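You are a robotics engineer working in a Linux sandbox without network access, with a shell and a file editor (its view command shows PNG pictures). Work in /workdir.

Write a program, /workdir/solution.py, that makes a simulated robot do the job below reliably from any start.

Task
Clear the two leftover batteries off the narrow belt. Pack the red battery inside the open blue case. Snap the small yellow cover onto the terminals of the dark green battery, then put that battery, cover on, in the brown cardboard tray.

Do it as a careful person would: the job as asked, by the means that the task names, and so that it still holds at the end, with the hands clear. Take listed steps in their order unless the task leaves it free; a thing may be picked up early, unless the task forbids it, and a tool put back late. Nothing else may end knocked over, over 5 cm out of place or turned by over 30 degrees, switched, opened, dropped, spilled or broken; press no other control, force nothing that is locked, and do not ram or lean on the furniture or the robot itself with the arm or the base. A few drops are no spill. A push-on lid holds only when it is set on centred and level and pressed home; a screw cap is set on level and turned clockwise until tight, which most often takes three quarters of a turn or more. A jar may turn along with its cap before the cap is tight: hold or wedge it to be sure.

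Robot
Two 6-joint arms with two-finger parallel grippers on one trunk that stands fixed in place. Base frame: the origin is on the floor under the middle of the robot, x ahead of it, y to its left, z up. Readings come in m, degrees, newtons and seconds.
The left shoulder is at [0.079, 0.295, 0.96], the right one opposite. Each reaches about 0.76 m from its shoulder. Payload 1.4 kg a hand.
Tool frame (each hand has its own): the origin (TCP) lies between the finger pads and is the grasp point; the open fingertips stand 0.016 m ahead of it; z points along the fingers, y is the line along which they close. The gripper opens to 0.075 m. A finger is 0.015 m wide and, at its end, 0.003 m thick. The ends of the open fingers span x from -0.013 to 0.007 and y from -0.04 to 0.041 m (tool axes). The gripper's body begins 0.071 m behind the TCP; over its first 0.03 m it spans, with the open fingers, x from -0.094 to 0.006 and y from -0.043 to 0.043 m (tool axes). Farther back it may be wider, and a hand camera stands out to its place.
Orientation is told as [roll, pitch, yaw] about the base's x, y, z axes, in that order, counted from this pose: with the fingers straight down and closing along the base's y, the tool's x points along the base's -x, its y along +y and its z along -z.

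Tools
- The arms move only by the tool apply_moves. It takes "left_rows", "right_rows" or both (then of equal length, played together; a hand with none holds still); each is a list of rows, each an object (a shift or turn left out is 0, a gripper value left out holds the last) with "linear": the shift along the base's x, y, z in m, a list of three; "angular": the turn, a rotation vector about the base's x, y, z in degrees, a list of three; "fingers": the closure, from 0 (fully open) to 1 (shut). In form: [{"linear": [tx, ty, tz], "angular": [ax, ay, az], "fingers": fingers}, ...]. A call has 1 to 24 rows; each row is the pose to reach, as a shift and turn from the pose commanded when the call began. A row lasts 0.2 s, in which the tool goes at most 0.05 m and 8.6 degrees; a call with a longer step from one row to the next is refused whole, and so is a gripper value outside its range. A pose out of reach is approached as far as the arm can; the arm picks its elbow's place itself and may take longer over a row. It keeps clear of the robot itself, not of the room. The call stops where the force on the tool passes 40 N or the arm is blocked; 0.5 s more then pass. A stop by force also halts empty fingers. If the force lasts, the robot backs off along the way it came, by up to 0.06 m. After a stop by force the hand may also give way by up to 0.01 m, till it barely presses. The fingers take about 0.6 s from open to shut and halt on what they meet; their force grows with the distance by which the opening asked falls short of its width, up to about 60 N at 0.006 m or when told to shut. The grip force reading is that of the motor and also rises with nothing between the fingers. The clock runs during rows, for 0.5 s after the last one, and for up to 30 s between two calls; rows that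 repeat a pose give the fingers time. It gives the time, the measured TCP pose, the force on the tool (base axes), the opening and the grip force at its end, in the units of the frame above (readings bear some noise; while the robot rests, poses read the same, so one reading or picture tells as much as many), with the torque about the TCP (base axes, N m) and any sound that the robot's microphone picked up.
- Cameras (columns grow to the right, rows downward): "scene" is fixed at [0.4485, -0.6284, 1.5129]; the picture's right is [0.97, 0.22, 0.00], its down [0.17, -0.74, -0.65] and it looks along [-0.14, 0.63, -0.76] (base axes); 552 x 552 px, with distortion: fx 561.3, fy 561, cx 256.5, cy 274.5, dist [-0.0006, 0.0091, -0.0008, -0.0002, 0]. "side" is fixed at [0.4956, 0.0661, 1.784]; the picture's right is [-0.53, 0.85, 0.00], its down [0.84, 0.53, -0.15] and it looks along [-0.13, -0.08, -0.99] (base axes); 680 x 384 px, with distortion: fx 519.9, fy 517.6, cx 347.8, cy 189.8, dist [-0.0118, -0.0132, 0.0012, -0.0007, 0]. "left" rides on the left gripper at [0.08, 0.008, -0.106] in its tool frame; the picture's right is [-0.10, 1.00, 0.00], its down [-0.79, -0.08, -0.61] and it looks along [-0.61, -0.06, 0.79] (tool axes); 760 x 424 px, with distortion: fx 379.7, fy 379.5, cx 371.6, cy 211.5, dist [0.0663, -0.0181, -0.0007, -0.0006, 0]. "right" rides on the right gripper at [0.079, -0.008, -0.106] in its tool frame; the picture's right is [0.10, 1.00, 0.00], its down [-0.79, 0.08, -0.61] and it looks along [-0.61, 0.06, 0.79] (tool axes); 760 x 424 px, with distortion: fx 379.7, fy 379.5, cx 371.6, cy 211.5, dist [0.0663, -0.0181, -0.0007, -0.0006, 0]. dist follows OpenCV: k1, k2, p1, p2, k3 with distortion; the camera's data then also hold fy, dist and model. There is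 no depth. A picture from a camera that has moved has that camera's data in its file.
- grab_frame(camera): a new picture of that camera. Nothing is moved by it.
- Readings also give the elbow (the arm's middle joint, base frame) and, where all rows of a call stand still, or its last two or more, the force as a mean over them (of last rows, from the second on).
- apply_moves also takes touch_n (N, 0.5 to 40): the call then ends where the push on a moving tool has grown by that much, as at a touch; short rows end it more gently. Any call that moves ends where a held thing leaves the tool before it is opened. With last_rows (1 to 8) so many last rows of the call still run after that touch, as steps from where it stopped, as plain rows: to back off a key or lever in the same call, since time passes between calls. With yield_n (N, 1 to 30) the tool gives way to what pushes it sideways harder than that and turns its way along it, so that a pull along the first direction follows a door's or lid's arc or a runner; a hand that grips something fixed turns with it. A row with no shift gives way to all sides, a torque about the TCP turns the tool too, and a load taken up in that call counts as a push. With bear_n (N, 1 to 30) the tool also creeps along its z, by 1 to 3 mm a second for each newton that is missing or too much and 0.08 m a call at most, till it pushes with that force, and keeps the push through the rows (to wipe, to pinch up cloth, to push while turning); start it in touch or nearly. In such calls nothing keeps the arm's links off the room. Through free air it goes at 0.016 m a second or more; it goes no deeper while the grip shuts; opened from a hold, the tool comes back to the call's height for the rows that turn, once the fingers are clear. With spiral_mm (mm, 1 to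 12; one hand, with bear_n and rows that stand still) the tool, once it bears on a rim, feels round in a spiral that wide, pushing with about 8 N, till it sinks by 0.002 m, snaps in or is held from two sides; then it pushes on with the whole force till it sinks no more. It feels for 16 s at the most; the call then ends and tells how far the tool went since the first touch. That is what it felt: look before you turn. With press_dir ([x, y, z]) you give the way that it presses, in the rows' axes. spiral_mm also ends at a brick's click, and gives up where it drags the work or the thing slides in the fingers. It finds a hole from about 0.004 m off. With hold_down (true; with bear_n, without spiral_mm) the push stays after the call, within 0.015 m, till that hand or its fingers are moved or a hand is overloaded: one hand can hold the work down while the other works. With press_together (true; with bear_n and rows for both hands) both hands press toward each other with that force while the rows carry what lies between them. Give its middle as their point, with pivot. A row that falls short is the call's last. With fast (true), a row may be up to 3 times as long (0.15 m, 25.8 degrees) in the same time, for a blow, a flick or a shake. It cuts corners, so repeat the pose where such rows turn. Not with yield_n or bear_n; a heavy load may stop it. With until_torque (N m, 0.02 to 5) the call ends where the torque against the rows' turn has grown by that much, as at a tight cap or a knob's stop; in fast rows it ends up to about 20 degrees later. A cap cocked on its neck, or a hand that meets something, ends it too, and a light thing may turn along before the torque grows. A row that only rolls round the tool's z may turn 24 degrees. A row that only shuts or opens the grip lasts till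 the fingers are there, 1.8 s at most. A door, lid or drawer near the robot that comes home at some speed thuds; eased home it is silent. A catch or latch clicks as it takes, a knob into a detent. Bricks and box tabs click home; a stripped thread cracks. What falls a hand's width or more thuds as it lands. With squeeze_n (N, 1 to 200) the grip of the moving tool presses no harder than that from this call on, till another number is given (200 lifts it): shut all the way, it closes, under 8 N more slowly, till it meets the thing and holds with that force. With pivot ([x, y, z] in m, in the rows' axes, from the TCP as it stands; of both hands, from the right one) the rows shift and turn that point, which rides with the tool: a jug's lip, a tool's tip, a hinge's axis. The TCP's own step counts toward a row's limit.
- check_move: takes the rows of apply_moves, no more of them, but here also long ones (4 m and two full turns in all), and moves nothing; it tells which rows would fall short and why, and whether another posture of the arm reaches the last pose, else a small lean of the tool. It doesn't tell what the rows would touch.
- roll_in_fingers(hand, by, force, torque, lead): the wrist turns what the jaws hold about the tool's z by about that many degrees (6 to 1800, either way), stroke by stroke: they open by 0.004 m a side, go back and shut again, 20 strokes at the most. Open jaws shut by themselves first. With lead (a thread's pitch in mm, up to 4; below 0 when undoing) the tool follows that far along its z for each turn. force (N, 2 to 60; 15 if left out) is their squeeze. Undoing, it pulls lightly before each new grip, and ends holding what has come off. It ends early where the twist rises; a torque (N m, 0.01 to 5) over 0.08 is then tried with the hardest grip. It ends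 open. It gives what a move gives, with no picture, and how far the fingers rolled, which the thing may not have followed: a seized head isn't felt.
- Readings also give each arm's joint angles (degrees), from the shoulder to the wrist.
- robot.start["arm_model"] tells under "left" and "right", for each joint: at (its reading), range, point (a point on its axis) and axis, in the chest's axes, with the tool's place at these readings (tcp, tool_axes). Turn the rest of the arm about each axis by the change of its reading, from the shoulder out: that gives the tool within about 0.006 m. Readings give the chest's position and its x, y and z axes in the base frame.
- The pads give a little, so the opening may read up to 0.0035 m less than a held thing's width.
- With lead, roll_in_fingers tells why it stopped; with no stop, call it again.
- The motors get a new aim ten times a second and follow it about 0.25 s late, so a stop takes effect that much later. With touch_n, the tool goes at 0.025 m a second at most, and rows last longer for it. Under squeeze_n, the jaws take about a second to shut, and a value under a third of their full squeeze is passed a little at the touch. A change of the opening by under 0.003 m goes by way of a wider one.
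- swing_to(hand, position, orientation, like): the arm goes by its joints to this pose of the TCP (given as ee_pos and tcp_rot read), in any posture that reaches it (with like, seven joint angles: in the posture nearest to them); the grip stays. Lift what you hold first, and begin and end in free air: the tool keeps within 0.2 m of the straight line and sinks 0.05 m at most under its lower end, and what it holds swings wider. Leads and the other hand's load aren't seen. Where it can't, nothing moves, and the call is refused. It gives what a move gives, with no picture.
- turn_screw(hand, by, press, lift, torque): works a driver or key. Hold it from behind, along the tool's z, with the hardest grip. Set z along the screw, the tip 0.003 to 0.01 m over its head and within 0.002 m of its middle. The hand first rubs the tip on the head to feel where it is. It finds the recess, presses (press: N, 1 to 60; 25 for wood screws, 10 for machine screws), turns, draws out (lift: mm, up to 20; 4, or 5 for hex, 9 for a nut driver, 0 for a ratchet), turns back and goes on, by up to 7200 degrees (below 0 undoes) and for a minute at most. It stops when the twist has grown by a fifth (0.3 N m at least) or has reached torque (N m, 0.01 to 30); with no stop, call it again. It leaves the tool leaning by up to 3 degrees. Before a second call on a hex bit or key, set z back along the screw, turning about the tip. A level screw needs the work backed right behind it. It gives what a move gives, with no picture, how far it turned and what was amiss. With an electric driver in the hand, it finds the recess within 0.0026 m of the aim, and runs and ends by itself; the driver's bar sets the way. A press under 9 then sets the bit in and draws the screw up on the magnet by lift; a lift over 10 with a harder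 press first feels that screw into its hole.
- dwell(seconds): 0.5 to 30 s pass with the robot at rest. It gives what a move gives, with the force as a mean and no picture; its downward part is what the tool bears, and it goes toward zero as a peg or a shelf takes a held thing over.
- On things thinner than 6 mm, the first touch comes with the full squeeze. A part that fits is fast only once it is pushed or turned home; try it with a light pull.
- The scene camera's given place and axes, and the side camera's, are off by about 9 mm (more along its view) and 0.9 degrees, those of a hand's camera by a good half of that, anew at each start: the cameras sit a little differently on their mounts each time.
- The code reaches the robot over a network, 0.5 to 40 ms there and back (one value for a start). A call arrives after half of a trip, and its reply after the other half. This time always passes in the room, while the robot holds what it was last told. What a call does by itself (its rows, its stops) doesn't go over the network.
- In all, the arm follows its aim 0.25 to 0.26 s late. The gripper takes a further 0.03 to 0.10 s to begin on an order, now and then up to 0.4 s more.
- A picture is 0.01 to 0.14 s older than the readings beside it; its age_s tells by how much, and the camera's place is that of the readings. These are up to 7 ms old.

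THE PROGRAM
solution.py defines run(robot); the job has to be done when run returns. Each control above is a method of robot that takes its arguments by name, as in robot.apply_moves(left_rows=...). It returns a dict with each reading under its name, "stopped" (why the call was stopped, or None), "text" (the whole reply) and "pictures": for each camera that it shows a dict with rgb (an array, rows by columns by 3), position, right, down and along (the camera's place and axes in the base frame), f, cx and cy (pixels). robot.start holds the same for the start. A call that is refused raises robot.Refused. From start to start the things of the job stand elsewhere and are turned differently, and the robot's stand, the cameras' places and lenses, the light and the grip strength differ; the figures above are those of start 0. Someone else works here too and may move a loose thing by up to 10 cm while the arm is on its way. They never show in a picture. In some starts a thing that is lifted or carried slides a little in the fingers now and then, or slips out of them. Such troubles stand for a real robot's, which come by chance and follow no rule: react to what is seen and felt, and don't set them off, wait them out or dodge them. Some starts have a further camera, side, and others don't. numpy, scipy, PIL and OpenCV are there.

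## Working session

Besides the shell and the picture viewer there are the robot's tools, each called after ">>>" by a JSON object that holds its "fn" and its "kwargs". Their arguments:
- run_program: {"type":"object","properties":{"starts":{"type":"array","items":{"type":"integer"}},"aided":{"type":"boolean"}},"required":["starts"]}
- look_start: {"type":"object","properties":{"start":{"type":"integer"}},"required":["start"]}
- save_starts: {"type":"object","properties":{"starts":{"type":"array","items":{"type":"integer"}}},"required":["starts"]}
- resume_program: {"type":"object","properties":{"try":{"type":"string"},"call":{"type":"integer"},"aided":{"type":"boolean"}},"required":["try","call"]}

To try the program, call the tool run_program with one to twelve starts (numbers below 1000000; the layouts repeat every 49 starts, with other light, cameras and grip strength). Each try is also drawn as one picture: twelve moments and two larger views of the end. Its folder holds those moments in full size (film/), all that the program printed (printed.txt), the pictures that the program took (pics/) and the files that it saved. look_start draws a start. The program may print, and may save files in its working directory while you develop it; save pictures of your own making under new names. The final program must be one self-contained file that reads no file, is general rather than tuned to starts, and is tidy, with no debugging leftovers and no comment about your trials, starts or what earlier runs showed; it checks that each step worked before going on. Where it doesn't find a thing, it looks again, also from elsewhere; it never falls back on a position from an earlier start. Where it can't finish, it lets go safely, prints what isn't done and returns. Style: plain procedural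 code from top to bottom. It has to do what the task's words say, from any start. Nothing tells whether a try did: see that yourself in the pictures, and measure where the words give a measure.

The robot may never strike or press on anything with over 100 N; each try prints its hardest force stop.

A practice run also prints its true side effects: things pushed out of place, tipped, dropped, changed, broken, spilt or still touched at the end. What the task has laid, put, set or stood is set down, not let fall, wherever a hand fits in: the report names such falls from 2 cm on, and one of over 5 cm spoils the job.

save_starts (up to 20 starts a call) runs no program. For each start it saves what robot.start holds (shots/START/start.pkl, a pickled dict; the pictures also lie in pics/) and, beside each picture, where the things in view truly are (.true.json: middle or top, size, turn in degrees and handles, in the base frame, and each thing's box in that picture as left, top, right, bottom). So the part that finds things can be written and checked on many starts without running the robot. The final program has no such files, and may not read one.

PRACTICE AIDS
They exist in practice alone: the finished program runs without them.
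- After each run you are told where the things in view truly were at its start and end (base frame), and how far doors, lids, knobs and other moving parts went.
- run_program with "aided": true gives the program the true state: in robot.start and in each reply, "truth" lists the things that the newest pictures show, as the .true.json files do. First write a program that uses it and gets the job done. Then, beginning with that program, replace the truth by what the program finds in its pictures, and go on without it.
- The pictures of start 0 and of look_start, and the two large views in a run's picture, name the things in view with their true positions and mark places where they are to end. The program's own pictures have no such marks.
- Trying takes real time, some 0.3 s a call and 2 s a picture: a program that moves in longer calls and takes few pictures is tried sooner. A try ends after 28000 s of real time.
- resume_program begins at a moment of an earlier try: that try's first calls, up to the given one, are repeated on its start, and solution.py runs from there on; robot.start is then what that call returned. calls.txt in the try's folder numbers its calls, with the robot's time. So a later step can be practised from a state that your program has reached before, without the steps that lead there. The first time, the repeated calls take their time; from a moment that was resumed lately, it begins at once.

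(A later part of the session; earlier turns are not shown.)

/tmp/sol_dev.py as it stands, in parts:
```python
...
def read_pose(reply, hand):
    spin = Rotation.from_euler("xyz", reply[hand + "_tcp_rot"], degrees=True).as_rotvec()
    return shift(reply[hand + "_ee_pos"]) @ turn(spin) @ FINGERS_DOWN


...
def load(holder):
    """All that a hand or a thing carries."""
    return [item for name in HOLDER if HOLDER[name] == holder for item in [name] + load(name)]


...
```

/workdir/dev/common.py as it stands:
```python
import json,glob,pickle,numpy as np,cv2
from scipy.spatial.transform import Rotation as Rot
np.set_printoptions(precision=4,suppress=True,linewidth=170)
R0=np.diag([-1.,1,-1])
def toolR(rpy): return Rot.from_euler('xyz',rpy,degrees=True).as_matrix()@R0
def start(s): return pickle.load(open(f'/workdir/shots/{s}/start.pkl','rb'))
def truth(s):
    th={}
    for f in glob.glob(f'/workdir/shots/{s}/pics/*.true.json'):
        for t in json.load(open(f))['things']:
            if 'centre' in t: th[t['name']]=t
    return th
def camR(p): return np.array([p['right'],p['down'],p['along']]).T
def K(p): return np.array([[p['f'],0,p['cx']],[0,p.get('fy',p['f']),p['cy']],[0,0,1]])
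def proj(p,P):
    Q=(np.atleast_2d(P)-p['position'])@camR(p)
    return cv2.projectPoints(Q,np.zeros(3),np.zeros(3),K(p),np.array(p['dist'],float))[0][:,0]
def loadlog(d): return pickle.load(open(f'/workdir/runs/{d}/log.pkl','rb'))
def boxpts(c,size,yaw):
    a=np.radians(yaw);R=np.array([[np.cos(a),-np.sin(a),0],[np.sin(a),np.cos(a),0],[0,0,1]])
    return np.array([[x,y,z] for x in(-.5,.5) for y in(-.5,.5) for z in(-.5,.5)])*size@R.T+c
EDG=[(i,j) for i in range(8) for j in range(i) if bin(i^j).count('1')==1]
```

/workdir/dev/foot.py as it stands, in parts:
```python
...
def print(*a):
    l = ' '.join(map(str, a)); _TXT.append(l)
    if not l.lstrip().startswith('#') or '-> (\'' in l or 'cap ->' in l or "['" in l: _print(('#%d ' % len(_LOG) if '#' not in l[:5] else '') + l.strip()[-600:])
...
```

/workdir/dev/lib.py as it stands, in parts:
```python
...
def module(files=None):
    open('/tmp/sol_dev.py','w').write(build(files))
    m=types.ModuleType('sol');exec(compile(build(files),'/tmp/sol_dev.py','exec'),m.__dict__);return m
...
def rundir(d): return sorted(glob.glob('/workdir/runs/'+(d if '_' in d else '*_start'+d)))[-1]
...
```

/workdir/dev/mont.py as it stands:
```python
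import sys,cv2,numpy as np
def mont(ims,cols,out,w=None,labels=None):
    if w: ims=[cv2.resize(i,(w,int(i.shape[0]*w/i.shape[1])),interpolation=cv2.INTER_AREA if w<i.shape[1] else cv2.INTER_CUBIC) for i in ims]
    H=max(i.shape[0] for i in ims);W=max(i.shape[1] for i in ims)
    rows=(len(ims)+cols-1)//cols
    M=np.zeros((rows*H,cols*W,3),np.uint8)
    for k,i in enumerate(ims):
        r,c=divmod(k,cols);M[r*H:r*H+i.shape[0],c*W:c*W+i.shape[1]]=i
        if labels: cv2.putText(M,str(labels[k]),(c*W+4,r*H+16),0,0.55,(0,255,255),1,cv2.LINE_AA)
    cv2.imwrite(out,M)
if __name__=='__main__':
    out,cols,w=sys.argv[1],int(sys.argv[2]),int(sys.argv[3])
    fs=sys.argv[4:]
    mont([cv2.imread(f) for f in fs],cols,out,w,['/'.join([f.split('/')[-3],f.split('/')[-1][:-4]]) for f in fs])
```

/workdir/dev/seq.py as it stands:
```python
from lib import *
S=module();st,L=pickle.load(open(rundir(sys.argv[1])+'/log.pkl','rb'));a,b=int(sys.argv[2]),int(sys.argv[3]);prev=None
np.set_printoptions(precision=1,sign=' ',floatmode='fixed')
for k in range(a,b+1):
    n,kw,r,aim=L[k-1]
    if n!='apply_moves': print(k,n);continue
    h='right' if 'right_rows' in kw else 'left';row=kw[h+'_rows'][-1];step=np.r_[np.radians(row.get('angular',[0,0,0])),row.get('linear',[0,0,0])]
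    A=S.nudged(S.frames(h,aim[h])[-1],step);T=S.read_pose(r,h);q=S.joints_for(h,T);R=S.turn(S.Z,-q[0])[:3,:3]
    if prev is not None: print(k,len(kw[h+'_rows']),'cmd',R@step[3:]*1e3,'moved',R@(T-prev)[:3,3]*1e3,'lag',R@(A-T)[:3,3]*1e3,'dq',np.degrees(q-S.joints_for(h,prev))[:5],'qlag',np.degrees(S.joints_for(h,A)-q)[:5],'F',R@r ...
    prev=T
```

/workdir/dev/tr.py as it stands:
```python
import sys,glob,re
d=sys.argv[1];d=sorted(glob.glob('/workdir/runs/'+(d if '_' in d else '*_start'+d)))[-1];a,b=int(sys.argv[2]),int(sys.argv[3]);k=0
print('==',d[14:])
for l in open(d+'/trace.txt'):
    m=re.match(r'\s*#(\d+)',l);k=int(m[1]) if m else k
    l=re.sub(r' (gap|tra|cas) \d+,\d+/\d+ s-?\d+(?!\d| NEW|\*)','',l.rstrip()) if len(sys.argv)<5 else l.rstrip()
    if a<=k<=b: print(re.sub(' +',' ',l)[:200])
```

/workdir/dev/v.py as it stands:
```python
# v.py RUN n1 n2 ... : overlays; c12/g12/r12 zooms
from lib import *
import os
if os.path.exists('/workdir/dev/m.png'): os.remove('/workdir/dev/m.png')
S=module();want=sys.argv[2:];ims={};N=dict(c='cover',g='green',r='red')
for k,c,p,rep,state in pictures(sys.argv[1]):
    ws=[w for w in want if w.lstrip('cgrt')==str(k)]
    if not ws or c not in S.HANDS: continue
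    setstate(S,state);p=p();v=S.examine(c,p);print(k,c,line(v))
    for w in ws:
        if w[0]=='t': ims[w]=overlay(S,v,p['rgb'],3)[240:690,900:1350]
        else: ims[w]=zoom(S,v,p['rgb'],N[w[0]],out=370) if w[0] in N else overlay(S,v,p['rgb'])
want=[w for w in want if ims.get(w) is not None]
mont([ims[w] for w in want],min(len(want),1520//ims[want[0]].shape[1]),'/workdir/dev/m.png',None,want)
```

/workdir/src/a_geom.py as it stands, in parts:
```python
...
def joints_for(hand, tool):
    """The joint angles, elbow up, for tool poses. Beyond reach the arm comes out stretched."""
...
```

```bash
cd /workdir/dev; export OMP_NUM_THREADS=1; python3 tr.py 013_start1 20 190 | cut -c1-130; python3 tr.py 013_start7 0 100 all| cut -c1-150
```

```text
== 013_start1
 #20 l [0.4 0.3 0.2] gre 85,95/60 s0 cov 92,81/72 s0 red 82,81/100 s1
#23 lower_to -> [ 0.1 -0.3 -1. ] tilt 0.2 lag 1.0 Fz 2.7
 #24 l [-0.2 -0.2 -0. ] gre 86,93/44 s0 cov 89,75/56 s2 red 79,82/100 s0
 #28 l [ 0.1 0.2 -0.5] red 65,80/72 s1 gre 86,94/73 s1
#28 take -> opening 47.8
#28 best_goal -> (0.472 0.256 0.758 h10 t25)
 #29 ['stopped in row 11 (left hand): the held thing left the tool; the commanded pose is now the measured one']
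Setback: the left arm stopped: stopped in row 11 (left hand): the held thing left the tool; the commanded pose is now the measured
 #36 l [-0.9 -0.1 0.1] gre 100,89/100 s1 cov 100,86/100 s1 red 92,90/100 s0 NEW
#36 best_grip -> red 5.0 left w46 (0.523 0.140 0.756 h-62 t20)
#36 best_grip -> red 5.0 left w46 (0.523 0.140 0.756 h-62 t20)
 #38 l [0.3 0.3 0.1] gre 98,91/77 s0 red 98,93/100 s1
#38 best_grip -> red 4.0 left w46 (0.523 0.140 0.756 h-61 t20)
#41 lower_to -> [-0.1 -0.8 0.6] tilt 0.3 lag 0.7 Fz 2.0
 #42 l [ 0.1 0.1 -0.1] gre 98,93/70 s0 red 83,84/100 s0
#44 lower_to -> [-0.4 0.3 0.3] tilt 0.3 lag 0.6 Fz 0.7
 #45 l [0.1 0.5 0.4] gre 95,97/59 s2 red 86,80/100 s0
 #49 l [ 0.1 -0.1 -0.4] red 73,81/72 s1 gre 98,92/84 s1
#49 take -> opening 47.8
#49 best_goal -> (0.471 0.256 0.758 h8 t20)
 #51 l [-0.9 -0.5 -1. ] red 89,96/67 s0
#51 best_goal -> (0.471 0.257 0.758 h3 t20)
#54 lower_to -> [-0.8 0.9 -1.6] tilt 0.0 lag 0.5 Fz 1.0
 #55 l [0.4 0. 0.2] red 60,90/65 s0
#56 lower_to -> [-0. 0.9 0.9] tilt 0.1 lag 0.6 Fz 1.0
#61 touch_down -> [-0.4 0.4 0.4] tilt 0.2 lag 1.4 Fz 4.2
 #65 l [-0.8 -0.7 -0.3] red 86,94/100 s0
#65 deliver -> ('red', np.True_)
#67 best_grip -> cover 3.3 left w3 (0.466 -0.094 0.757 h-90 t26)
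 #69 l [-0.5 0.1 -1.2] cov 100,93/100 s4
#69 best_grip -> cover 2.2 left w3 (0.466 -0.094 0.757 h-90 t26)
#72 lower_to -> [ 0.2 -0.6 -1.6] tilt 0.2 lag -0.2 Fz 0.2
 #73 l [ 0.3 -0.1 0.2] cov 100,93/100 s4
#76 lower_to -> [-1. 0.5 -3.3] tilt 0.7 lag 0.6 Fz 0.7
 #77 l [ 0. -0. 0.5] cov 98,93/78 s1
#78 lower_to -> [ 0.2 -0.6 -0.2] tilt 0.5 lag 0.2 Fz 0.9
#85 touch_down -> [-0.7 -0.1 -0.7] tilt 0.7 lag 1.6 Fz 3.8
 #89 l [-0. 0.1 -0.5] cov 100,90/56 s4
#89 take -> opening 1.9
#89 best_goal -> (0.457 0.031 0.805 h-52 t24)
 #91 l [-0.2 0.4 0.1] cov 100,85/56 s1 gre 92,94/83 s0
#91 best_goal -> (0.456 0.031 0.805 h-52 t23)
#98 lower_to -> [-0.3 1.2 -1.1] tilt 0.3 lag 0.5 Fz 0.0
 #99 l [0.4 0.5 0.1] cov 100,85/56 s0 gre 89,95/92 s0
#101 lower_to -> [-0.1 -1.4 0.4] tilt 0.5 lag 0.6 Fz 0.5
 #102 l [-0.1 -0.1 0.1] cov 94,89/56 s2 gre 92,97/89 s-0
#106 lower_to -> [-0.5 -0.4 0.5] tilt 0.7 lag 0.7 Fz 1.2
 #110 ['heard: snap']
#113 touch_down -> [ 1.7 -1.8 -0.4] tilt 1.0 lag 1.5 Fz 5.1
 #119 l [-0.3 -0.3 0. ] gre 90,83/86 s1 cov 100,100/100 s0
#119 cap -> True
#121 best_grip -> green 10.0 left w16 (0.455 0.033 0.770 h-53 t50)
#121 best_grip -> green 6.2 left w16 (0.457 0.030 0.772 h-53 t20)
 #123 l [ 0.1 0. -0.2] gre 91,84/90 s1 cov 100,100/100 s0
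#123 best_grip -> green 6.1 left w16 (0.457 0.030 0.772 h-53 t20)
#126 lower_to -> [ 0.1 0.4 -1.8] tilt 0.4 lag 0.5 Fz 1.0
 #127 l [ 0.2 -0. 0.1] gre 80,81/90 s0 cov 100,100/100 s0
#129 lower_to -> [-0.4 0.2 0.5] tilt 0.3 lag 0.7 Fz 1.7
 #130 l [0.3 0.2 0.3] gre 77,86/95 s1 cov 100,100/100 s0
 #134 l [-0.1 -0.2 -0. ] gre 96,90/48 s2 cov 100,100/100 s0
#134 take -> opening 16.3
#134 best_goal -> (0.462 -0.028 0.772 h-23 t18)
 #136 l [-0.1 0.2 -0.2] gre 97,93/52 s0 cov 100,100/100 s0
#136 best_goal -> (0.462 -0.028 0.772 h-23 t18)
#138 lower_to -> [ 0.9 -0.5 1.4] tilt 0.2 lag 0.7 Fz 1.2
 #139 l [ 0.3 -0.1 0.3] gre 100,92/50 s0 cov 100,100/100 s0
#140 lower_to -> [-1.5 1.3 -1.7] tilt 0.9 lag 0.5 Fz -0.1
#146 touch_down -> [ 0.1 -0.7 -0.4] tilt 0.3 lag 1.5 Fz 3.7
 #150 l [ 0.7 -0.1 -0.1] gre 90,84/91 s2 cov 100,100/100 s0
#150 deliver -> ('green', np.False_)
#152 best_grip -> green 1.4 right w16 (0.464 -0.029 0.772 h-23 t10)
#152 best_grip -> green 1.4 right w16 (0.464 -0.029 0.772 h-23 t10)
 #155 r [-0.6 -0.9 -1.2] gre 96,86/58 s2 cov 100,100/100 s0
#155 best_grip -> green 0.6 right w16 (0.464 -0.029 0.773 h-23 t10)
#159 lower_to -> [-0.7 0.1 -1.5] tilt 1.4 lag -0.3 Fz 1.2
 #160 r [-0.2 -1.1 0.6] gre 98,85/78 s7 cov 100,100/100 s0
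#164 lower_to -> [ 0.5 -0.8 -5.1] tilt 0.5 lag -0.5 Fz 0.1
 #165 r [0.3 0.1 0.1] gre 95,94/68 s1 cov 100,100/100 s0
 #169 r [-0.5 -0.1 -0.4] gre 96,93/43 s1 cov 100,100/100 s0
#169 take -> opening 16.3
#169 best_goal -> (0.509 -0.220 0.771 h7 t8)
 #171 r [-0.1 0.2 0.1] gre 93,80/44 s0 cov 100,100/100 s0
#171 best_goal -> (0.509 -0.220 0.771 h7 t9)
#174 lower_to -> [-0.9 -0.9 -6.2] tilt 0.2 lag -0.2 Fz -0.9
 #175 r [-0.1 0.1 -0.3] LOOSE gre 89,94/45 s0 cov 100,100/100 s0
#175 lower_to -> [-0.6 -0.9 -1.6] tilt 0.3 lag -0.2 Fz -0.9
#180 touch_down -> [-0.6 -0.7 -1.9] tilt 1.1 lag 1.0 Fz 5.8
 #184 r [0.8 0.2 0.4] gre 100,93/55 s0 cov 100,100/100 s0
#184 deliver -> ('green', np.True_)
calls 187 pics 40 cpu 27
== 013_start7
 #0 l [1.8 0.4 2. ] gap 79,100/35 s-0 NEW gre 75,94/71 s-0 NEW red 100,87/100 s-0 NEW
 #0 r [-2.4 0.4 -1.2] LOOSE tra 96,94/70 s0 NEW cas 74,92/77 s1 NEW gap 91,100/42 s1 gre 86,71/88 s0 NEW cov 100,67/100 s0 NEW
 #3 r [ 1.7 -2.3 0.1] tra 75,94/27 s0 gap 100,100/34 s0 gre 100,86/100 s0 cov 100,77/67 s0 red 100,93/72 s2
 #5 r [-7.7 9.3 2.6] tra 86,95/56 s10 cas 78,62/28 s0 gre 100,90/100 s3 red 92,87/100 s0
 #8 l [-10. -5.9 4.7] LOOSE cas 99,81/100 s7 gap 100,100/31 s0 gre 71,84/93 s-1 NEW red 97,93/94 s1
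 #10 l [-1.1 -8.6 -3.2] LOOSE cas 97,89/61 s5 gap 100,100/48 s3 gre 85,83/100 s0 NEW red 100,91/100 s3
#10 best_grip -> red 14.1 left w46 (0.525 0.012 0.755 h38 t35)
#10 best_grip -> red 14.1 left w46 (0.525 0.012 0.755 h38 t35)
 #12 l [-0.9 0.7 -4.8] cas 69,59/71 s2 gap 82,100/27 s0 gre 89,93/100 s4 red 83,93/100 s0
#12 best_grip -> red 12.9 left w46 (0.525 0.013 0.755 h38 t35)
#17 lower_to -> [-1.2 0.8 1.2] tilt 1.2 lag 0.2 Fz 0.8
 #18 l [-0.3 -0.3 -0.6] gap 70,100/28 s0 gre 88,94/99 s3 red 88,94/100 s0
#21 lower_to -> [-0.5 0.9 -0.9] tilt 0.2 lag -0.1 Fz -0.1
 #22 l [ 0.6 -0.5 0.2] gap 65,100/28 s0 gre 97,97/83 s3 red 90,94/100 s0
Setback: the fingers have missed the red battery
 #29 l [ 1. 1. -0.] tra 81,82/34 s1 cas 80,83/100 s3 gap 100,100/41 s0 gre 86,81/100 s1 red 100,90/100 s0 NEW
#29 best_grip -> red 16.3 left w46 (0.524 0.015 0.755 h38 t35)
#29 best_grip -> red 16.3 left w46 (0.524 0.015 0.755 h38 t35)
 #31 l [-0.2 -0.1 -0.1] cas 70,61/74 s0 gap 83,100/29 s0 gre 90,96/100 s1 red 89,94/100 s0
#31 best_grip -> red 15.4 left w46 (0.524 0.015 0.755 h38 t35)
#34 lower_to -> [-0.2 0.3 0.7] tilt 0.2 lag 0.3 Fz 1.2
 #35 l [-0. -0.1 -0.2] gap 67,100/29 s0 gre 90,94/100 s1 red 88,93/100 s0
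#38 lower_to -> [-0.6 -0.5 -0.7] tilt 0.3 lag 1.3 Fz 1.4
 #39 l [ 0.2 0.4 -0.4] gap 65,100/28 s0 gre 97,97/84 s3 red 86,94/100 s0
 #43 l [ 0. -0.1 0.4] red 91,95/71 s0 gap 58,100/29 s0 gre 90,93/100 s1
#43 take -> opening 47.6
#43 best_goal -> (0.538 0.059 0.753 h8 t36)
 #45 l [-1.6 0. -1.2] red 91,95/71 s0 cas 65,83/69 s2 gap 76,100/21 s0 gre 99,94/100 s2
#45 best_goal -> (0.538 0.059 0.753 h8 t36)
#48 lower_to -> [-0.4 1.4 0.2] tilt 0.2 lag 0.8 Fz 1.5
 #49 l [-0.1 -0.7 0.3] red 94,96/71 s0 cas 69,90/58 s0 gre 99,95/100 s2
#50 lower_to -> [0.7 0.1 0.5] tilt 0.3 lag 0.7 Fz 0.6
#55 touch_down -> [-1.5 1.3 0.3] tilt 0.5 lag 1.4 Fz 4.0
 #59 l [-0.3 -1.1 0.2] cas 58,91/71 s0 gap 88,100/41 s0 gre 99,95/100 s1 red 100,95/100 s1
#59 deliver -> ('red', np.False_)
#61 best_grip -> red 10.8 left w46 (0.537 0.061 0.755 h8 t35)
#61 best_grip -> red 10.8 left w46 (0.537 0.061 0.755 h8 t35)
 #63 l [-0.3 0.1 0. ] cas 61,97/68 s0 gap 85,100/41 s1 gre 97,94/100 s0 red 99,95/100 s0
#63 best_grip -> red 10.8 left w46 (0.538 0.061 0.755 h8 t35)
#66 lower_to -> [ 1.4 -0.3 -0.1] tilt 0.4 lag 0.8 Fz 0.0
 #67 l [-0.1 0.1 0.2] cas 72,93/52 s0 gap 91,100/27 s1 gre 100,95/100 s0 red 88,93/100 s0
#71 lower_to -> [-0.3 1.1 -1.2] tilt 0.3 lag 0.7 Fz 1.5
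 #72 l [-0.2 0.1 0.1] cas 81,92/42 s1 gap 95,100/23 s1 gre 99,95/99 s1 red 90,92/100 s0
 #76 l [-0.5 -0.1 -0.4] red 88,95/73 s1 cas 68,93/63 s0 gap 59,100/21 s0 gre 97,95/100 s1
#76 take -> opening 47.6
#76 best_goal -> (0.572 0.180 0.757 h55 t35)
 #78 l [0.4 0.9 0.2] red 75,77/69 s0 cas 77,75/65 s1
#78 best_goal -> (0.563 0.062 0.754 h-22 t35)
 #80 l [ 0.5 -0.6 0.8] red 90,96/72 s0 tra 81,96/31 s0 gap 82,100/21 s1 gre 59,84/95 s0
 #82 l [ 0.2 -0. 0.3] red 84,61/72 s0 tra 94,94/22 s1 cas 96,93/68 s1 NEW gap 77,100/43 s0
#82 best_goal -> (0.563 0.062 0.754 h-22 t36)
 #84 l [-0.3 0.2 -0.5] red 89,95/72 s0 tra 79,96/32 s0 gap 70,100/24 s0 gre 60,86/98 s0
 #86 l [-0.6 -0.2 0.8] red 80,65/72 s0 tra 93,94/20 s0 cas 96,95/68 s0 NEW gap 74,100/41 s0 gre 70,86/100 s20*
#86 best_goal -> (0.563 0.062 0.754 h-22 t36)
 #88 l [ 0.1 0.3 -0.2] red 89,95/72 s0 tra 77,96/32 s0 gap 68,100/27 s0 gre 68,86/100 s1
 #90 l [-0.3 -0. -0. ] red 69,63/72 s0 cas 94,97/51 s0 NEW gap 76,100/40 s0 gre 75,86/100 s5
#90 best_goal -> (0.570 0.178 0.757 h63 t36)
 #92 l [-0. -0. -0.5] red 52,86/70 s0 cas 92,70/63 s0
#92 best_goal -> (0.589 0.182 0.757 h-85 t36)
 #95 l [ 0.2 1.4 -0.1] LOOSE tra 77,96/65 s3 cas 92,68/55 s3 gap 86,100/33 s0 gre 73,74/80 s2
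Setback: the case is never where it was
#97 best_goal -> (0.563 0.063 0.754 h-30 t36)
 #99 l [ 0.3 -0.8 0.8] red 100,97/73 s1 tra 93,97/45 s0 gre 53,86/81 s0
#99 best_goal -> (0.562 0.062 0.755 h-30 t35)
```

```bash
cd /workdir/dev; export OMP_NUM_THREADS=1; python3 tr.py 013_start7 211 243 | cut -c1-130; python3 - <<'E'
from lib import *
st,L=pickle.load(open(rundir('013_start7')+'/log.pkl','rb'))
for k in (23,24,40,41,42): print(k,L[k-1][2]['time'],L[k-1][2]['left_opening'],L[k-1][2]['left_grasp_force'])
E
python3 v.py 013_start7 78 80 92 219
```

```text
== 013_start7
 #211 r [ 0.1 -0.5 -0.4] gre 98,96/100 s1 cov 100,84/100 s1
#211 cap -> False
#213 best_grip -> cover 1.9 right w3 (0.519 -0.149 0.756 h89 t-1)
 #215 r [-0.6 1.2 0.6] gre 100,92/45 s1 cov 97,89/60 s3
#215 best_grip -> cover 1.2 right w3 (0.519 -0.149 0.756 h89 t-1)
#218 lower_to -> [-1.5 -1. 0.1] tilt 0.6 lag 0.4 Fz 0.7
 #219 r [-0.1 -0.1 -0.1]
Setback: the cover has moved
 #224 r [ 0.5 -0.5 0.5] cov 100,82/100 s0 NEW red 71,78/45 s0
#224 best_grip -> cover 1.9 right w3 (0.518 -0.149 0.756 h90 t0)
 #226 r [-0.2 -0.3 0.2] gre 89,93/100 s1 cov 92,88/48 s3
#226 best_grip -> cover 1.0 right w3 (0.518 -0.149 0.756 h90 t-0)
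#230 lower_to -> [-1.4 -0.7 -2.8] tilt 0.8 lag 0.1 Fz 0.8
 #231 r [-0.1 0. -0.2]
Setback: the cover has moved
 #236 r [-0.2 -0.1 0. ] cov 100,84/100 s0 NEW red 67,79/48 s0
#236 best_grip -> cover 1.9 right w3 (0.518 -0.149 0.756 h90 t-0)
 #238 r [ 0.1 -0. 0.7] gre 84,94/100 s1 cov 92,87/48 s2
#238 best_grip -> cover 1.0 right w3 (0.519 -0.150 0.756 h90 t-0)
#241 lower_to -> [-1.2 -0.2 -0.5] tilt 0.4 lag 0.6 Fz 1.8
 #242 r [-0.5 -0.1 -0.6]
Setback: the cover has moved
23 33.6 0.048 40.8
24 35.8 0.064 0.0
40 58.1 0.0476 40.5
41 59.3 0.0476 40.6
42 60.8 0.0476 40.5
78 left red 75,77/69 s0 cas 77,75/65 s1
80 left red 90,96/72 s0 tra 81,96/31 s0 gap 82,100/21 s1 gre 59,84/95 s0
92 left red 52,86/70 s0 cas 92,70/63 s0
219 right fin 90,100/98 s0 tra 82,97/21 s0 gap 100,100/34 s1
```

View /workdir/dev/m.png

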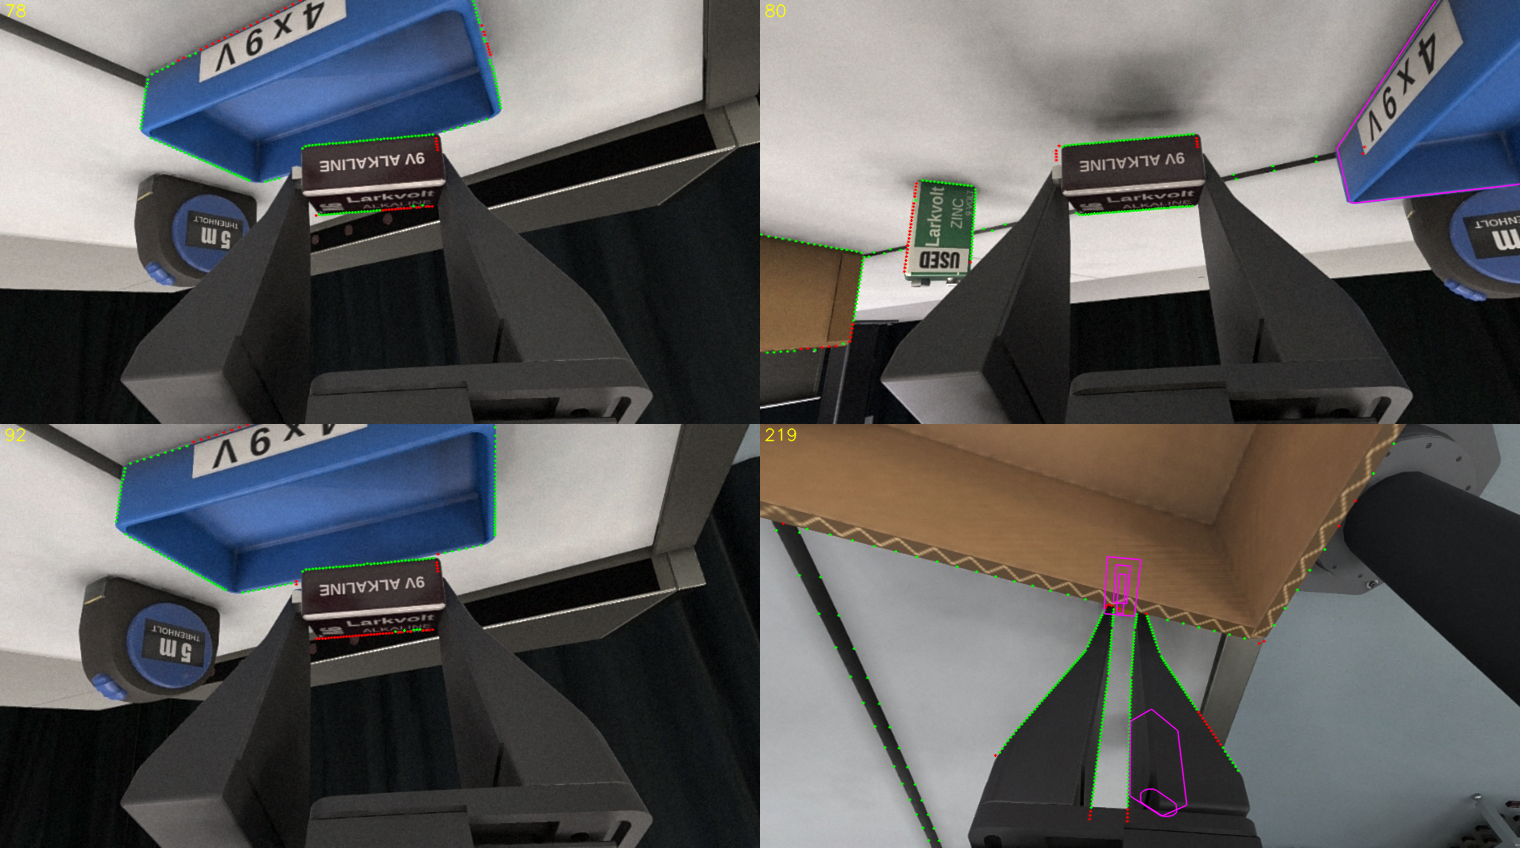

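```bash
cd /workdir/dev; export OMP_NUM_THREADS=1; python3 seq.py 013_start1 154 181;  python3 seq.py 013_start1 90 116; grep -rh "out of reach" ../runs/*/printed.txt ../runs/*/calls.txt | head -3; python3 - <<'E'
from lib import *
for d in sorted(glob.glob('/workdir/runs/*/log.pkl')):
    try: st,L=pickle.load(open(d,'rb'))
    except Exception as e: continue
    try:
      for x in L:
        t=x[2].get('text','')
        if 'out of reach' in t: print(d,[l for l in t.split('\n') if 'reach' in l])
    except Exception as e: pass
E
```

```text
155 grab_frame
156 3 cmd [ 0.0  0.0  0.0] moved [-0.1 -0.3 -0.5] lag [-2.3  1.8 -3.4] dq [-0.0  0.4 -0.7  0.7 -0.1] qlag [ 0.2 -0.4  1.6 -1.1 -0.0] F [-6.9 -0.2 -0.2]
157 4 cmd [-5.0  2.7 -7.1] moved [-2.9  0.8 -5.8] lag [-4.4  3.7 -4.7] dq [ 0.1  0.6  0.3  0.0  0.0] qlag [ 0.4 -0.1  1.3 -0.4  0.1] F [-0.3 -0.7  1.4]
158 3 cmd [-0.5  2.1 -4.0] moved [-2.0  1.4 -4.3] lag [-2.9  4.4 -4.4] dq [ 0.1  0.6 -0.1  0.2  0.1] qlag [ 0.4 -0.2  1.5 -0.8  0.1] F [-4.2 -0.5  0.5]
159 2 cmd [ 1.7  1.2  0.0] moved [ 2.0  1.9 -1.1] lag [-3.1  3.6 -3.3] dq [ 0.2  0.0  0.1 -0.6 -0.1] qlag [ 0.3 -0.3  1.3 -0.6  0.3] F [-0.2  0.4  1.2]
160 grab_frame
161 4 cmd [ -1.0  -2.8 -25.9] moved [  1.3  -0.8 -21.9] lag [-5.4  1.6 -7.3] dq [-0.3  1.4  2.5 -4.4  0.6] qlag [ 0.0 -0.3  2.4 -1.6  0.5] F [ 0.3  0.3  1.0]
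162 3 cmd [-1.0 -1.8 -5.4] moved [-2.2 -1.0 -7.4] lag [-4.3  0.8 -5.3] dq [-0.1  0.1  1.5 -1.5  0.0] qlag [-0.1  0.2  0.9 -0.4  0.6] F [ 0.2  0.3  1.7]
163 2 cmd [ 1.7 -0.6 -0.0] moved [-0.3 -0.5 -1.7] lag [-2.3  0.7 -3.6] dq [-0.0  0.3 -0.2  0.1 -0.0] qlag [-0.1 -0.1  1.1 -0.9  0.7] F [-6.8  0.1  1.0]
164 2 cmd [ 2.0 -0.1  0.0] moved [ 3.0 -0.9  0.2] lag [-3.2  1.5 -3.8] dq [-0.3  0.3 -0.7 -0.1  0.4] qlag [ 0.1 -0.5  1.8 -1.3  0.3] F [-7.1  0.6  0.1]
165 grab_frame
166 3 cmd [ 0.0  0.0  0.0] moved [ 0.5  0.0  0.0] lag [-3.7  1.5 -3.8] dq [-0.0 -0.1  0.3 -0.3  0.0] qlag [ 0.1 -0.3  1.6 -0.9  0.3] F [-1.2  0.2  1.0]
167 2 cmd [ 3.7 -1.5  3.8] moved [ 0.8 -0.6  1.1] lag [-0.8  0.6 -1.1] dq [-0.1  0.2 -0.7  0.6 -0.1] qlag [ 0.1 -0.2  0.7 -0.6  0.1] F [-5.5  0.0  0.2]
168 5 cmd [ 3.8 -0.0 31.3] moved [-0.2 -0.7 16.6] lag [  3.2   1.3  13.6] dq [-0.1 -0.2 -3.4  4.5  0.0] qlag [ 0.1 -2.3  1.2 -0.6  0.1] F [-0.1  0.6 -2.6]
169 grab_frame
170 16 cmd [   8.0 -197.4   80.2] moved [  11.0 -195.9   85.9] lag [-0.5  0.9  7.9] dq [-21.8 -13.8   6.3   2.4   6.4] qlag [-0.1 -2.0  1.7 -1.0  0.6] F [ 6.5  0.9  0.5]
171 grab_frame
172 12 cmd [ -11.5    3.1 -104.4] moved [ -8.1   0.5 -92.2] lag [-3.9  3.5 -4.3] dq [  0.1   5.4  11.8 -15.6   0.1] qlag [ 0.2  0.0  1.0 -0.5  0.6] F [-9.1  0.9  1.3]
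173 2 cmd [ 2.9  0.7  0.1] moved [ 1.5  2.3 -1.8] lag [-2.6  2.0 -2.4] dq [ 0.2  0.3 -0.2 -0.3  0.2] qlag [ 0.1 -0.3  1.2 -0.8  0.2] F [-2.8 -1.3  0.6]
174 2 cmd [ 1.9  0.2  0.1] moved [ 1.6  0.0 -1.1] lag [-2.3  2.2 -1.2] dq [ 0.0 -0.1  0.5 -0.9 -0.1] qlag [ 0.2 -0.2  0.7 -0.3  0.1] F [ 1.1 -0.6 -0.9]
175 grab_frame
176 2 cmd [-0.1  0.4 -3.1] moved [ 1.3  0.2 -0.9] lag [-3.6  2.4 -3.5] dq [ 0.0  0.2 -0.1 -0.2 -0.0] qlag [ 0.2  0.0  0.8 -0.3  0.1] F [-6.4 -1.2  1.9]
177 2 cmd [-0.8  0.3 -2.8] moved [-1.5  0.1 -4.1] lag [-3.0  2.6 -2.1] dq [-0.0  0.6 -0.1  0.0 -0.0] qlag [ 0.3 -0.2  0.9 -0.4  0.1] F [-5.2 -0.7  0.6]
178 2 cmd [-0.1  0.2 -3.1] moved [ 0.0  0.0 -0.1] lag [-3.0  2.9 -5.1] dq [ 0.0 -0.1  0.2 -0.2 -0.1] qlag [ 0.3  0.3  0.7 -0.5  0.2] F [-3.5 -0.4  0.9]
179 2 cmd [-1.8 -2.9 -4.3] moved [ 0.1 -1.0  0.0] lag [-4.9  1.0 -9.5] dq [-0.1  0.3 -0.6  0.6  0.0] qlag [ 0.1  0.8  0.8 -0.6 -0.0] F [-6.2 -0.4  3.1]
180 2 cmd [-1.7 -1.0 -3.0] moved [ 0.1 -0.5 -0.1] lag [ -6.7   0.5 -12.3] dq [-0.1  0.5 -0.8  0.8  0.0] qlag [ 0.1  1.0  1.2 -0.9 -0.0] F [-7.4 -1.5  5.8]
181 4 cmd [ 6.7 -0.5 12.3] moved [ 1.2 -0.7  0.9] lag [-1.2  0.7 -0.9] dq [-0.1  0.3 -0.8  0.6 -0.1] qlag [ 0.1 -0.3  0.8 -0.6  0.1] F [-5.2 -0.3  0.3]
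91 grab_frame
92 4 cmd [ -3.1  -0.5 -25.5] moved [ -2.6   0.6 -16.1] lag [ 0.4  1.2 -3.7] dq [ 0.0  1.8  0.6 -1.1  0.1] qlag [-0.0  0.6 -0.2 -0.2  0.5] F [-1.4  0.1  1.9]
93 2 cmd [ 2.0 -0.7 -0.8] moved [ 3.5  0.3 -0.8] lag [-1.1  0.2 -3.6] dq [-0.0  0.2  0.1 -1.1  0.2] qlag [-0.1  0.6 -0.3  0.4  0.4] F [-7.3 -0.1  0.6]
94 2 cmd [-1.0 -1.0 -1.5] moved [ 0.3 -1.4  0.0] lag [-2.5  0.6 -5.1] dq [-0.1  0.1 -0.2  0.1 -0.0] qlag [-0.1  0.7 -0.1  0.4  0.4] F [-0.2  0.7  2.1]
95 2 cmd [-1.1 -0.8 -0.9] moved [-3.4 -0.4 -2.0] lag [-0.2  0.1 -4.0] dq [-0.1  0.2 -0.0  0.8  0.1] qlag [-0.1  0.6 -0.1 -0.1  0.3] F [-3.7  0.0  0.1]
96 2 cmd [ 1.6 -1.2  0.1] moved [ 0.6 -0.1 -1.2] lag [ 0.7 -1.1 -2.7] dq [-0.0  0.1  0.1 -0.4  0.1] qlag [-0.2  0.5 -0.2 -0.2  0.2] F [-1.7  0.0 -0.5]
97 2 cmd [ 1.1 -1.1  0.1] moved [ 0.2 -0.3 -0.1] lag [ 1.6 -1.9 -2.6] dq [-0.0  0.1 -0.1  0.0 -0.0] qlag [-0.3  0.4 -0.1 -0.5  0.1] F [-4.0  0.3  0.9]
98 2 cmd [ 0.7 -0.9 -0.0] moved [ 0.2 -0.2  0.2] lag [ 2.2 -2.6 -2.8] dq [-0.0  0.0 -0.1  0.1 -0.0] qlag [-0.3  0.5 -0.0 -0.8  0.1] F [-5.4  0.2  0.0]
99 grab_frame
100 3 cmd [-0.1 -1.4 -6.8] moved [ 2.3 -1.7 -5.1] lag [-0.3 -2.3 -4.5] dq [-0.2  0.8 -0.0 -1.0  0.0] qlag [-0.2  0.6  0.0 -0.3 -0.3] F [-1.9  0.4  0.9]
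101 3 cmd [-1.8  1.4 -3.4] moved [-0.9  0.1 -3.5] lag [-1.1 -1.0 -4.4] dq [ 0.1  0.4  0.1 -0.1 -0.4] qlag [-0.1  0.6 -0.1  0.0 -0.1] F [-3.1 -1.0  0.5]
102 grab_frame
103 3 cmd [ 0.2  1.9 -3.7] moved [-1.0  0.6 -3.1] lag [ 0.1  0.3 -5.0] dq [ 0.0  0.4  0.0 -0.0  0.2] qlag [-0.0  0.7 -0.1 -0.3  0.1] F [-3.0 -0.6  0.7]
104 2 cmd [ 0.6  1.1 -1.3] moved [ 0.5  0.3 -1.5] lag [ 0.1  1.0 -4.8] dq [-0.0  0.2  0.0 -0.3  0.2] qlag [ 0.0  0.7 -0.2 -0.2  0.2] F [-2.2 -0.0  1.2]
105 2 cmd [ 0.2  0.5 -1.3] moved [-0.1  0.4 -1.0] lag [ 0.5  1.1 -5.1] dq [ 0.1  0.2 -0.1  0.0 -0.1] qlag [-0.0  0.7 -0.1 -0.4  0.4] F [-2.9 -0.2  1.0]
106 2 cmd [ 0.2  0.5 -0.3] moved [ 0.2  0.2  0.0] lag [ 0.5  1.5 -5.4] dq [ 0.0  0.0 -0.1  0.0  0.0] qlag [-0.0  0.7 -0.0 -0.5  0.5] F [-2.1  1.0  1.2]
107 2 cmd [ 0.0  0.7 -1.7] moved [ 0.9  0.3 -2.1] lag [-0.3  1.8 -5.0] dq [ 0.0  0.3  0.1 -0.5  0.1] qlag [ 0.0  0.7 -0.1 -0.2  0.4] F [-1.4  0.4  1.1]
108 2 cmd [-0.4  0.4 -1.8] moved [ 0.9  0.5 -0.6] lag [-1.6  1.8 -6.2] dq [ 0.1  0.1  0.1 -0.3 -0.0] qlag [ 0.0  0.8 -0.1  0.1  0.4] F [-0.5  0.0  1.1]
109 2 cmd [-1.3  0.4 -1.7] moved [-0.7 -0.1 -1.2] lag [-2.2  2.3 -6.7] dq [-0.1  0.1  0.1 -0.0  0.2] qlag [ 0.2  0.9 -0.2  0.3  0.1] F [-0.7 -0.5  1.3]
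110 2 cmd [-0.6 -0.1 -1.5] moved [ 0.2  0.5 -0.8] lag [-2.9  1.8 -7.4] dq [ 0.1  0.2 -0.1  0.0 -0.3] qlag [ 0.1  1.0 -0.2  0.3  0.4] F [-3.6 -1.1  1.8]
111 2 cmd [-0.6 -0.0 -1.5] moved [ 0.6 -0.3  0.0] lag [-4.1  2.1 -8.9] dq [-0.0  0.1 -0.2  0.1 -0.0] qlag [ 0.1  1.0  0.1  0.2  0.4] F [-4.9 -1.5  1.8]
112 2 cmd [-1.7 -2.0 -2.0] moved [ 0.5 -0.9  0.0] lag [ -6.2   1.0 -11.0] dq [-0.1  0.0 -0.0 -0.1  0.0] qlag [ 0.1  1.2  0.2  0.4  0.0] F [-2.8  0.2  2.8]
113 2 cmd [-3.0 -0.7 -4.0] moved [ 0.5 -0.2 -0.1] lag [ -9.7   0.5 -14.9] dq [ 0.0 -0.0  0.1 -0.2 -0.2] qlag [-0.0  1.5  0.3  0.9  0.3] F [ 1.4 -0.3  5.1]
114 3 cmd [-6.7  0.2 -7.9] moved [-0.2 -0.2 -0.4] lag [-16.2   0.8 -22.4] dq [-0.0  0.1 -0.0  0.1  0.0] qlag [ 0.0  2.1  0.8  1.2  0.2] F [-1.0  0.2  6.3]
115 5 cmd [-14.9   0.4 -15.2] moved [-0.8 -0.6 -1.2] lag [-30.3   1.9 -36.4] dq [-0.1  0.2 -0.1  0.3 -0.0] qlag [ 0.1  3.3  1.8  2.2  0.4] F [-2.0  0.5 10.2]
116 9 cmd [30.3 -1.9 36.4] moved [ 2.0  0.5  2.8] lag [-2.0 -0.5 -2.8] dq [ 0.1 -0.2 -0.2 -0.1 -0.1] qlag [-0.1  0.2  0.2  0.1  0.1] F [ 2.1  0.6  2.0]
left hand out of reach, approached as far as the arm can: row 1 (row 1: joint 4 at its end (1 is at the shoulder); short by 0.027 m and 0.0 degrees)
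chest axes: [[1.0, 0.0, 0.0], [0.0, 1.0, 0.0], [0.0, 0.0, 1.0]] ['stopped', 'text', 'time', 'left_ee_pos', 'left_tcp_rot', 'left_ft_force', 'left_torque', 'left_opening', 'left_grasp_force', 'left_joint angles', 'left_elbow', 'left hand out of reach, approached as far as the arm can', 'right_ee_pos', 'right_tcp_rot', 'right_ft_force', 'right_torque', 'right_opening', 'right_grasp_force', 'right_joint angles', 'right_elbow', "left joints allow a turn about the tool's z of", 'chest position', 'chest axes', 'truth', 'pictures']
left hand out of reach, approached as far as the arm can: row 1 (row 1: joint 4 at its end (1 is at the shoulder); short by 0.026 m and 0.0 degrees)
```

```bash
cd /workdir/dev; export OMP_NUM_THREADS=1; python3 - <<'E'
from lib import *
S=module();np.set_printoptions(precision=2,sign=' ',floatmode='fixed')
st,L=pickle.load(open(rundir('013_start1')+'/log.pkl','rb'))
print('start',st['right_joint angles'],st['right_ee_pos'],st['right_tcp_rot'],st['left_ee_pos'],st['left_tcp_rot'])
for k in (1,2,4,6,7,9,152,153,154,156,157,164,166,167,178,179,180,181):
    r=L[k-1][2]
    if 'right_ee_pos' in r: print(k,r['time'],r['right_joint angles'],np.degrees(S.joints_for('right',S.read_pose(r,'right'))),r['right_ee_pos'],r['right_tcp_rot'],r['right_ft_force'])
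for k in range(29,35): print(k,L[k-1][0],[l for l in L[k-1][2]['text'].split('\n') if not l.startswith(('left','right','chest'))])
E
```

```text
start [30.2, 14.2, 0.0, 84.8, 80.8, 89.6, 30.0] [0.3066, -0.1297, 0.9965] [0.4, 0.0, 0.2] [0.2988, 0.1467, 0.9969] [-0.6, 0.0, -0.2]
1 3.3 [30.2, 14.2, 0.0, 84.8, 80.8, 89.6, 30.0] [ 30.24  14.19  -5.18  -9.22   0.35 -30.04] [0.3066, -0.1296, 0.9965] [0.4, 0.0, 0.2] [0.4, -0.1, -0.7]
2 5.4 [27.5, 36.9, 0.0, 76.2, 68.4, 91.7, 0.2] [ 27.46  36.93 -13.78 -21.64  -1.70  -0.16] [0.3969, -0.1303, 0.8909] [-1.7, 1.5, 27.3] [-4.6, -1.5, -0.1]
4 8.1 [1.8, 24.8, 0.0, 94.7, 61.7, 91.7, -1.7] [  1.82  24.76   4.71 -28.31  -1.63   1.68] [0.3846, -0.2957, 0.8922] [-1.6, 1.2, 3.5] [4.0, -0.1, 0.7]
6 10.3 [-12.0, 3.9, 0.0, 100.3, 76.7, 91.5, -13.2] [-12.05   3.84  10.27 -13.31  -1.42  13.26] [0.2954, -0.3648, 0.9825] [-1.2, 1.1, 1.2] [2.4, 0.4, 1.0]
7 12.7 [-12.0, 3.8, 0.0, 100.3, 76.7, 91.5, -13.2] [-12.06   3.82  10.32 -13.34  -1.42  13.26] [0.2953, -0.3648, 0.9824] [-1.2, 1.1, 1.2] [3.2, -0.9, 1.1]
9 15.3 [-12.0, 3.8, 0.0, 100.3, 76.7, 91.5, -13.2] [-12.07   3.89  10.26 -13.25  -1.44  13.27] [0.2952, -0.3649, 0.9824] [-1.2, 1.2, 1.2] [2.1, -0.8, 1.0]
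152 181.8 [-12.1, 3.7, 0.0, 100.5, 76.7, 91.5, -13.3] [-12.14   3.75  10.48 -13.33  -1.44  13.34] [0.2945, -0.3651, 0.9821] [-1.2, 1.2, 1.2] [0.5, 0.8, -0.1]
153 187.0 [-12.1, 3.7, 0.0, 100.5, 76.7, 91.5, -13.3] [-12.12   3.74  10.48 -13.33  -1.44  13.32] [0.2945, -0.365, 0.9821] [-1.2, 1.2, 1.2] [-0.3, 1.0, 0.3]
154 191.2 [32.4, 58.9, 0.0, 54.7, 61.4, 99.8, 53.8] [ 32.38  58.86 -35.34 -28.49  -9.87 -53.82] [0.4702, -0.0322, 0.8085] [-1.8, -10.9, -21.7] [0.9, 0.6, 0.3]
156 194.2 [32.4, 59.4, 0.0, 53.9, 62.2, 100.0, 54.3] [ 32.37  59.30 -36.06 -27.84 -10.00 -54.26] [0.4703, -0.0325, 0.808] [-2.1, -10.8, -22.1] [-5.7, -3.9, -0.2]
157 195.6 [32.5, 59.9, 0.0, 54.1, 62.2, 100.0, 54.3] [ 32.46  59.88 -35.81 -27.82 -10.00 -54.28] [0.4674, -0.0334, 0.8022] [-2.8, -10.3, -21.9] [0.1, -0.8, 1.4]
164 202.2 [32.1, 62.7, 0.0, 57.3, 56.0, 98.9, 54.1] [ 32.10  62.68 -32.78 -34.00  -8.89 -54.04] [0.4688, -0.0324, 0.766] [-1.9, -9.6, -22.1] [-6.3, -3.3, 0.1]
166 203.9 [32.1, 62.6, 0.0, 57.3, 55.8, 98.9, 54.1] [ 32.09  62.55 -32.52 -34.33  -8.86 -54.10] [0.4692, -0.0321, 0.766] [-1.7, -9.7, -22.2] [-1.1, -0.5, 1.0]
167 204.8 [32.0, 62.7, 0.0, 57.0, 56.1, 98.9, 54.1] [ 32.03  62.80 -33.27 -33.75  -8.92 -54.16] [0.4702, -0.0322, 0.7671] [-1.8, -9.7, -22.3] [-4.7, -2.9, 0.2]
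178 219.1 [10.5, 55.0, 0.0, 71.6, 45.9, 92.4, 2.9] [ 10.50  54.99 -18.33 -44.24  -2.49  -2.88] [0.51, -0.2217, 0.7694] [-2.1, -7.7, 7.6] [-3.4, -1.0, 0.9]
179 220.1 [10.4, 55.3, 0.0, 71.0, 46.4, 92.5, 2.9] [ 10.36  55.32 -18.96 -43.65  -2.47  -2.84] [0.5103, -0.2227, 0.7694] [-2.1, -7.4, 7.5] [-6.0, -1.5, 3.1]
180 221.0 [10.3, 55.8, 0.0, 70.2, 47.1, 92.5, 2.8] [ 10.29  55.78 -19.80 -42.87  -2.45  -2.87] [0.5105, -0.2232, 0.7693] [-2.1, -7.0, 7.4] [-7.0, -2.8, 5.8]
181 222.3 [10.2, 56.2, 0.0, 69.3, 47.8, 92.5, 2.8] [ 10.24  56.09 -20.61 -42.26  -2.54  -2.82] [0.5118, -0.2237, 0.7702] [-2.2, -6.9, 7.4] [-5.1, -1.2, 0.3]
29 apply_moves ['time: 39.8', 'stopped in row 11 (left hand): the held thing left the tool; the commanded pose is now the measured one']
30 apply_moves ['time: 40.8']
31 apply_moves ['time: 42.7']
32 dwell ['time: 43.7']
33 swing_to ['time: 44.5']
34 apply_moves ['time: 46.7']
```

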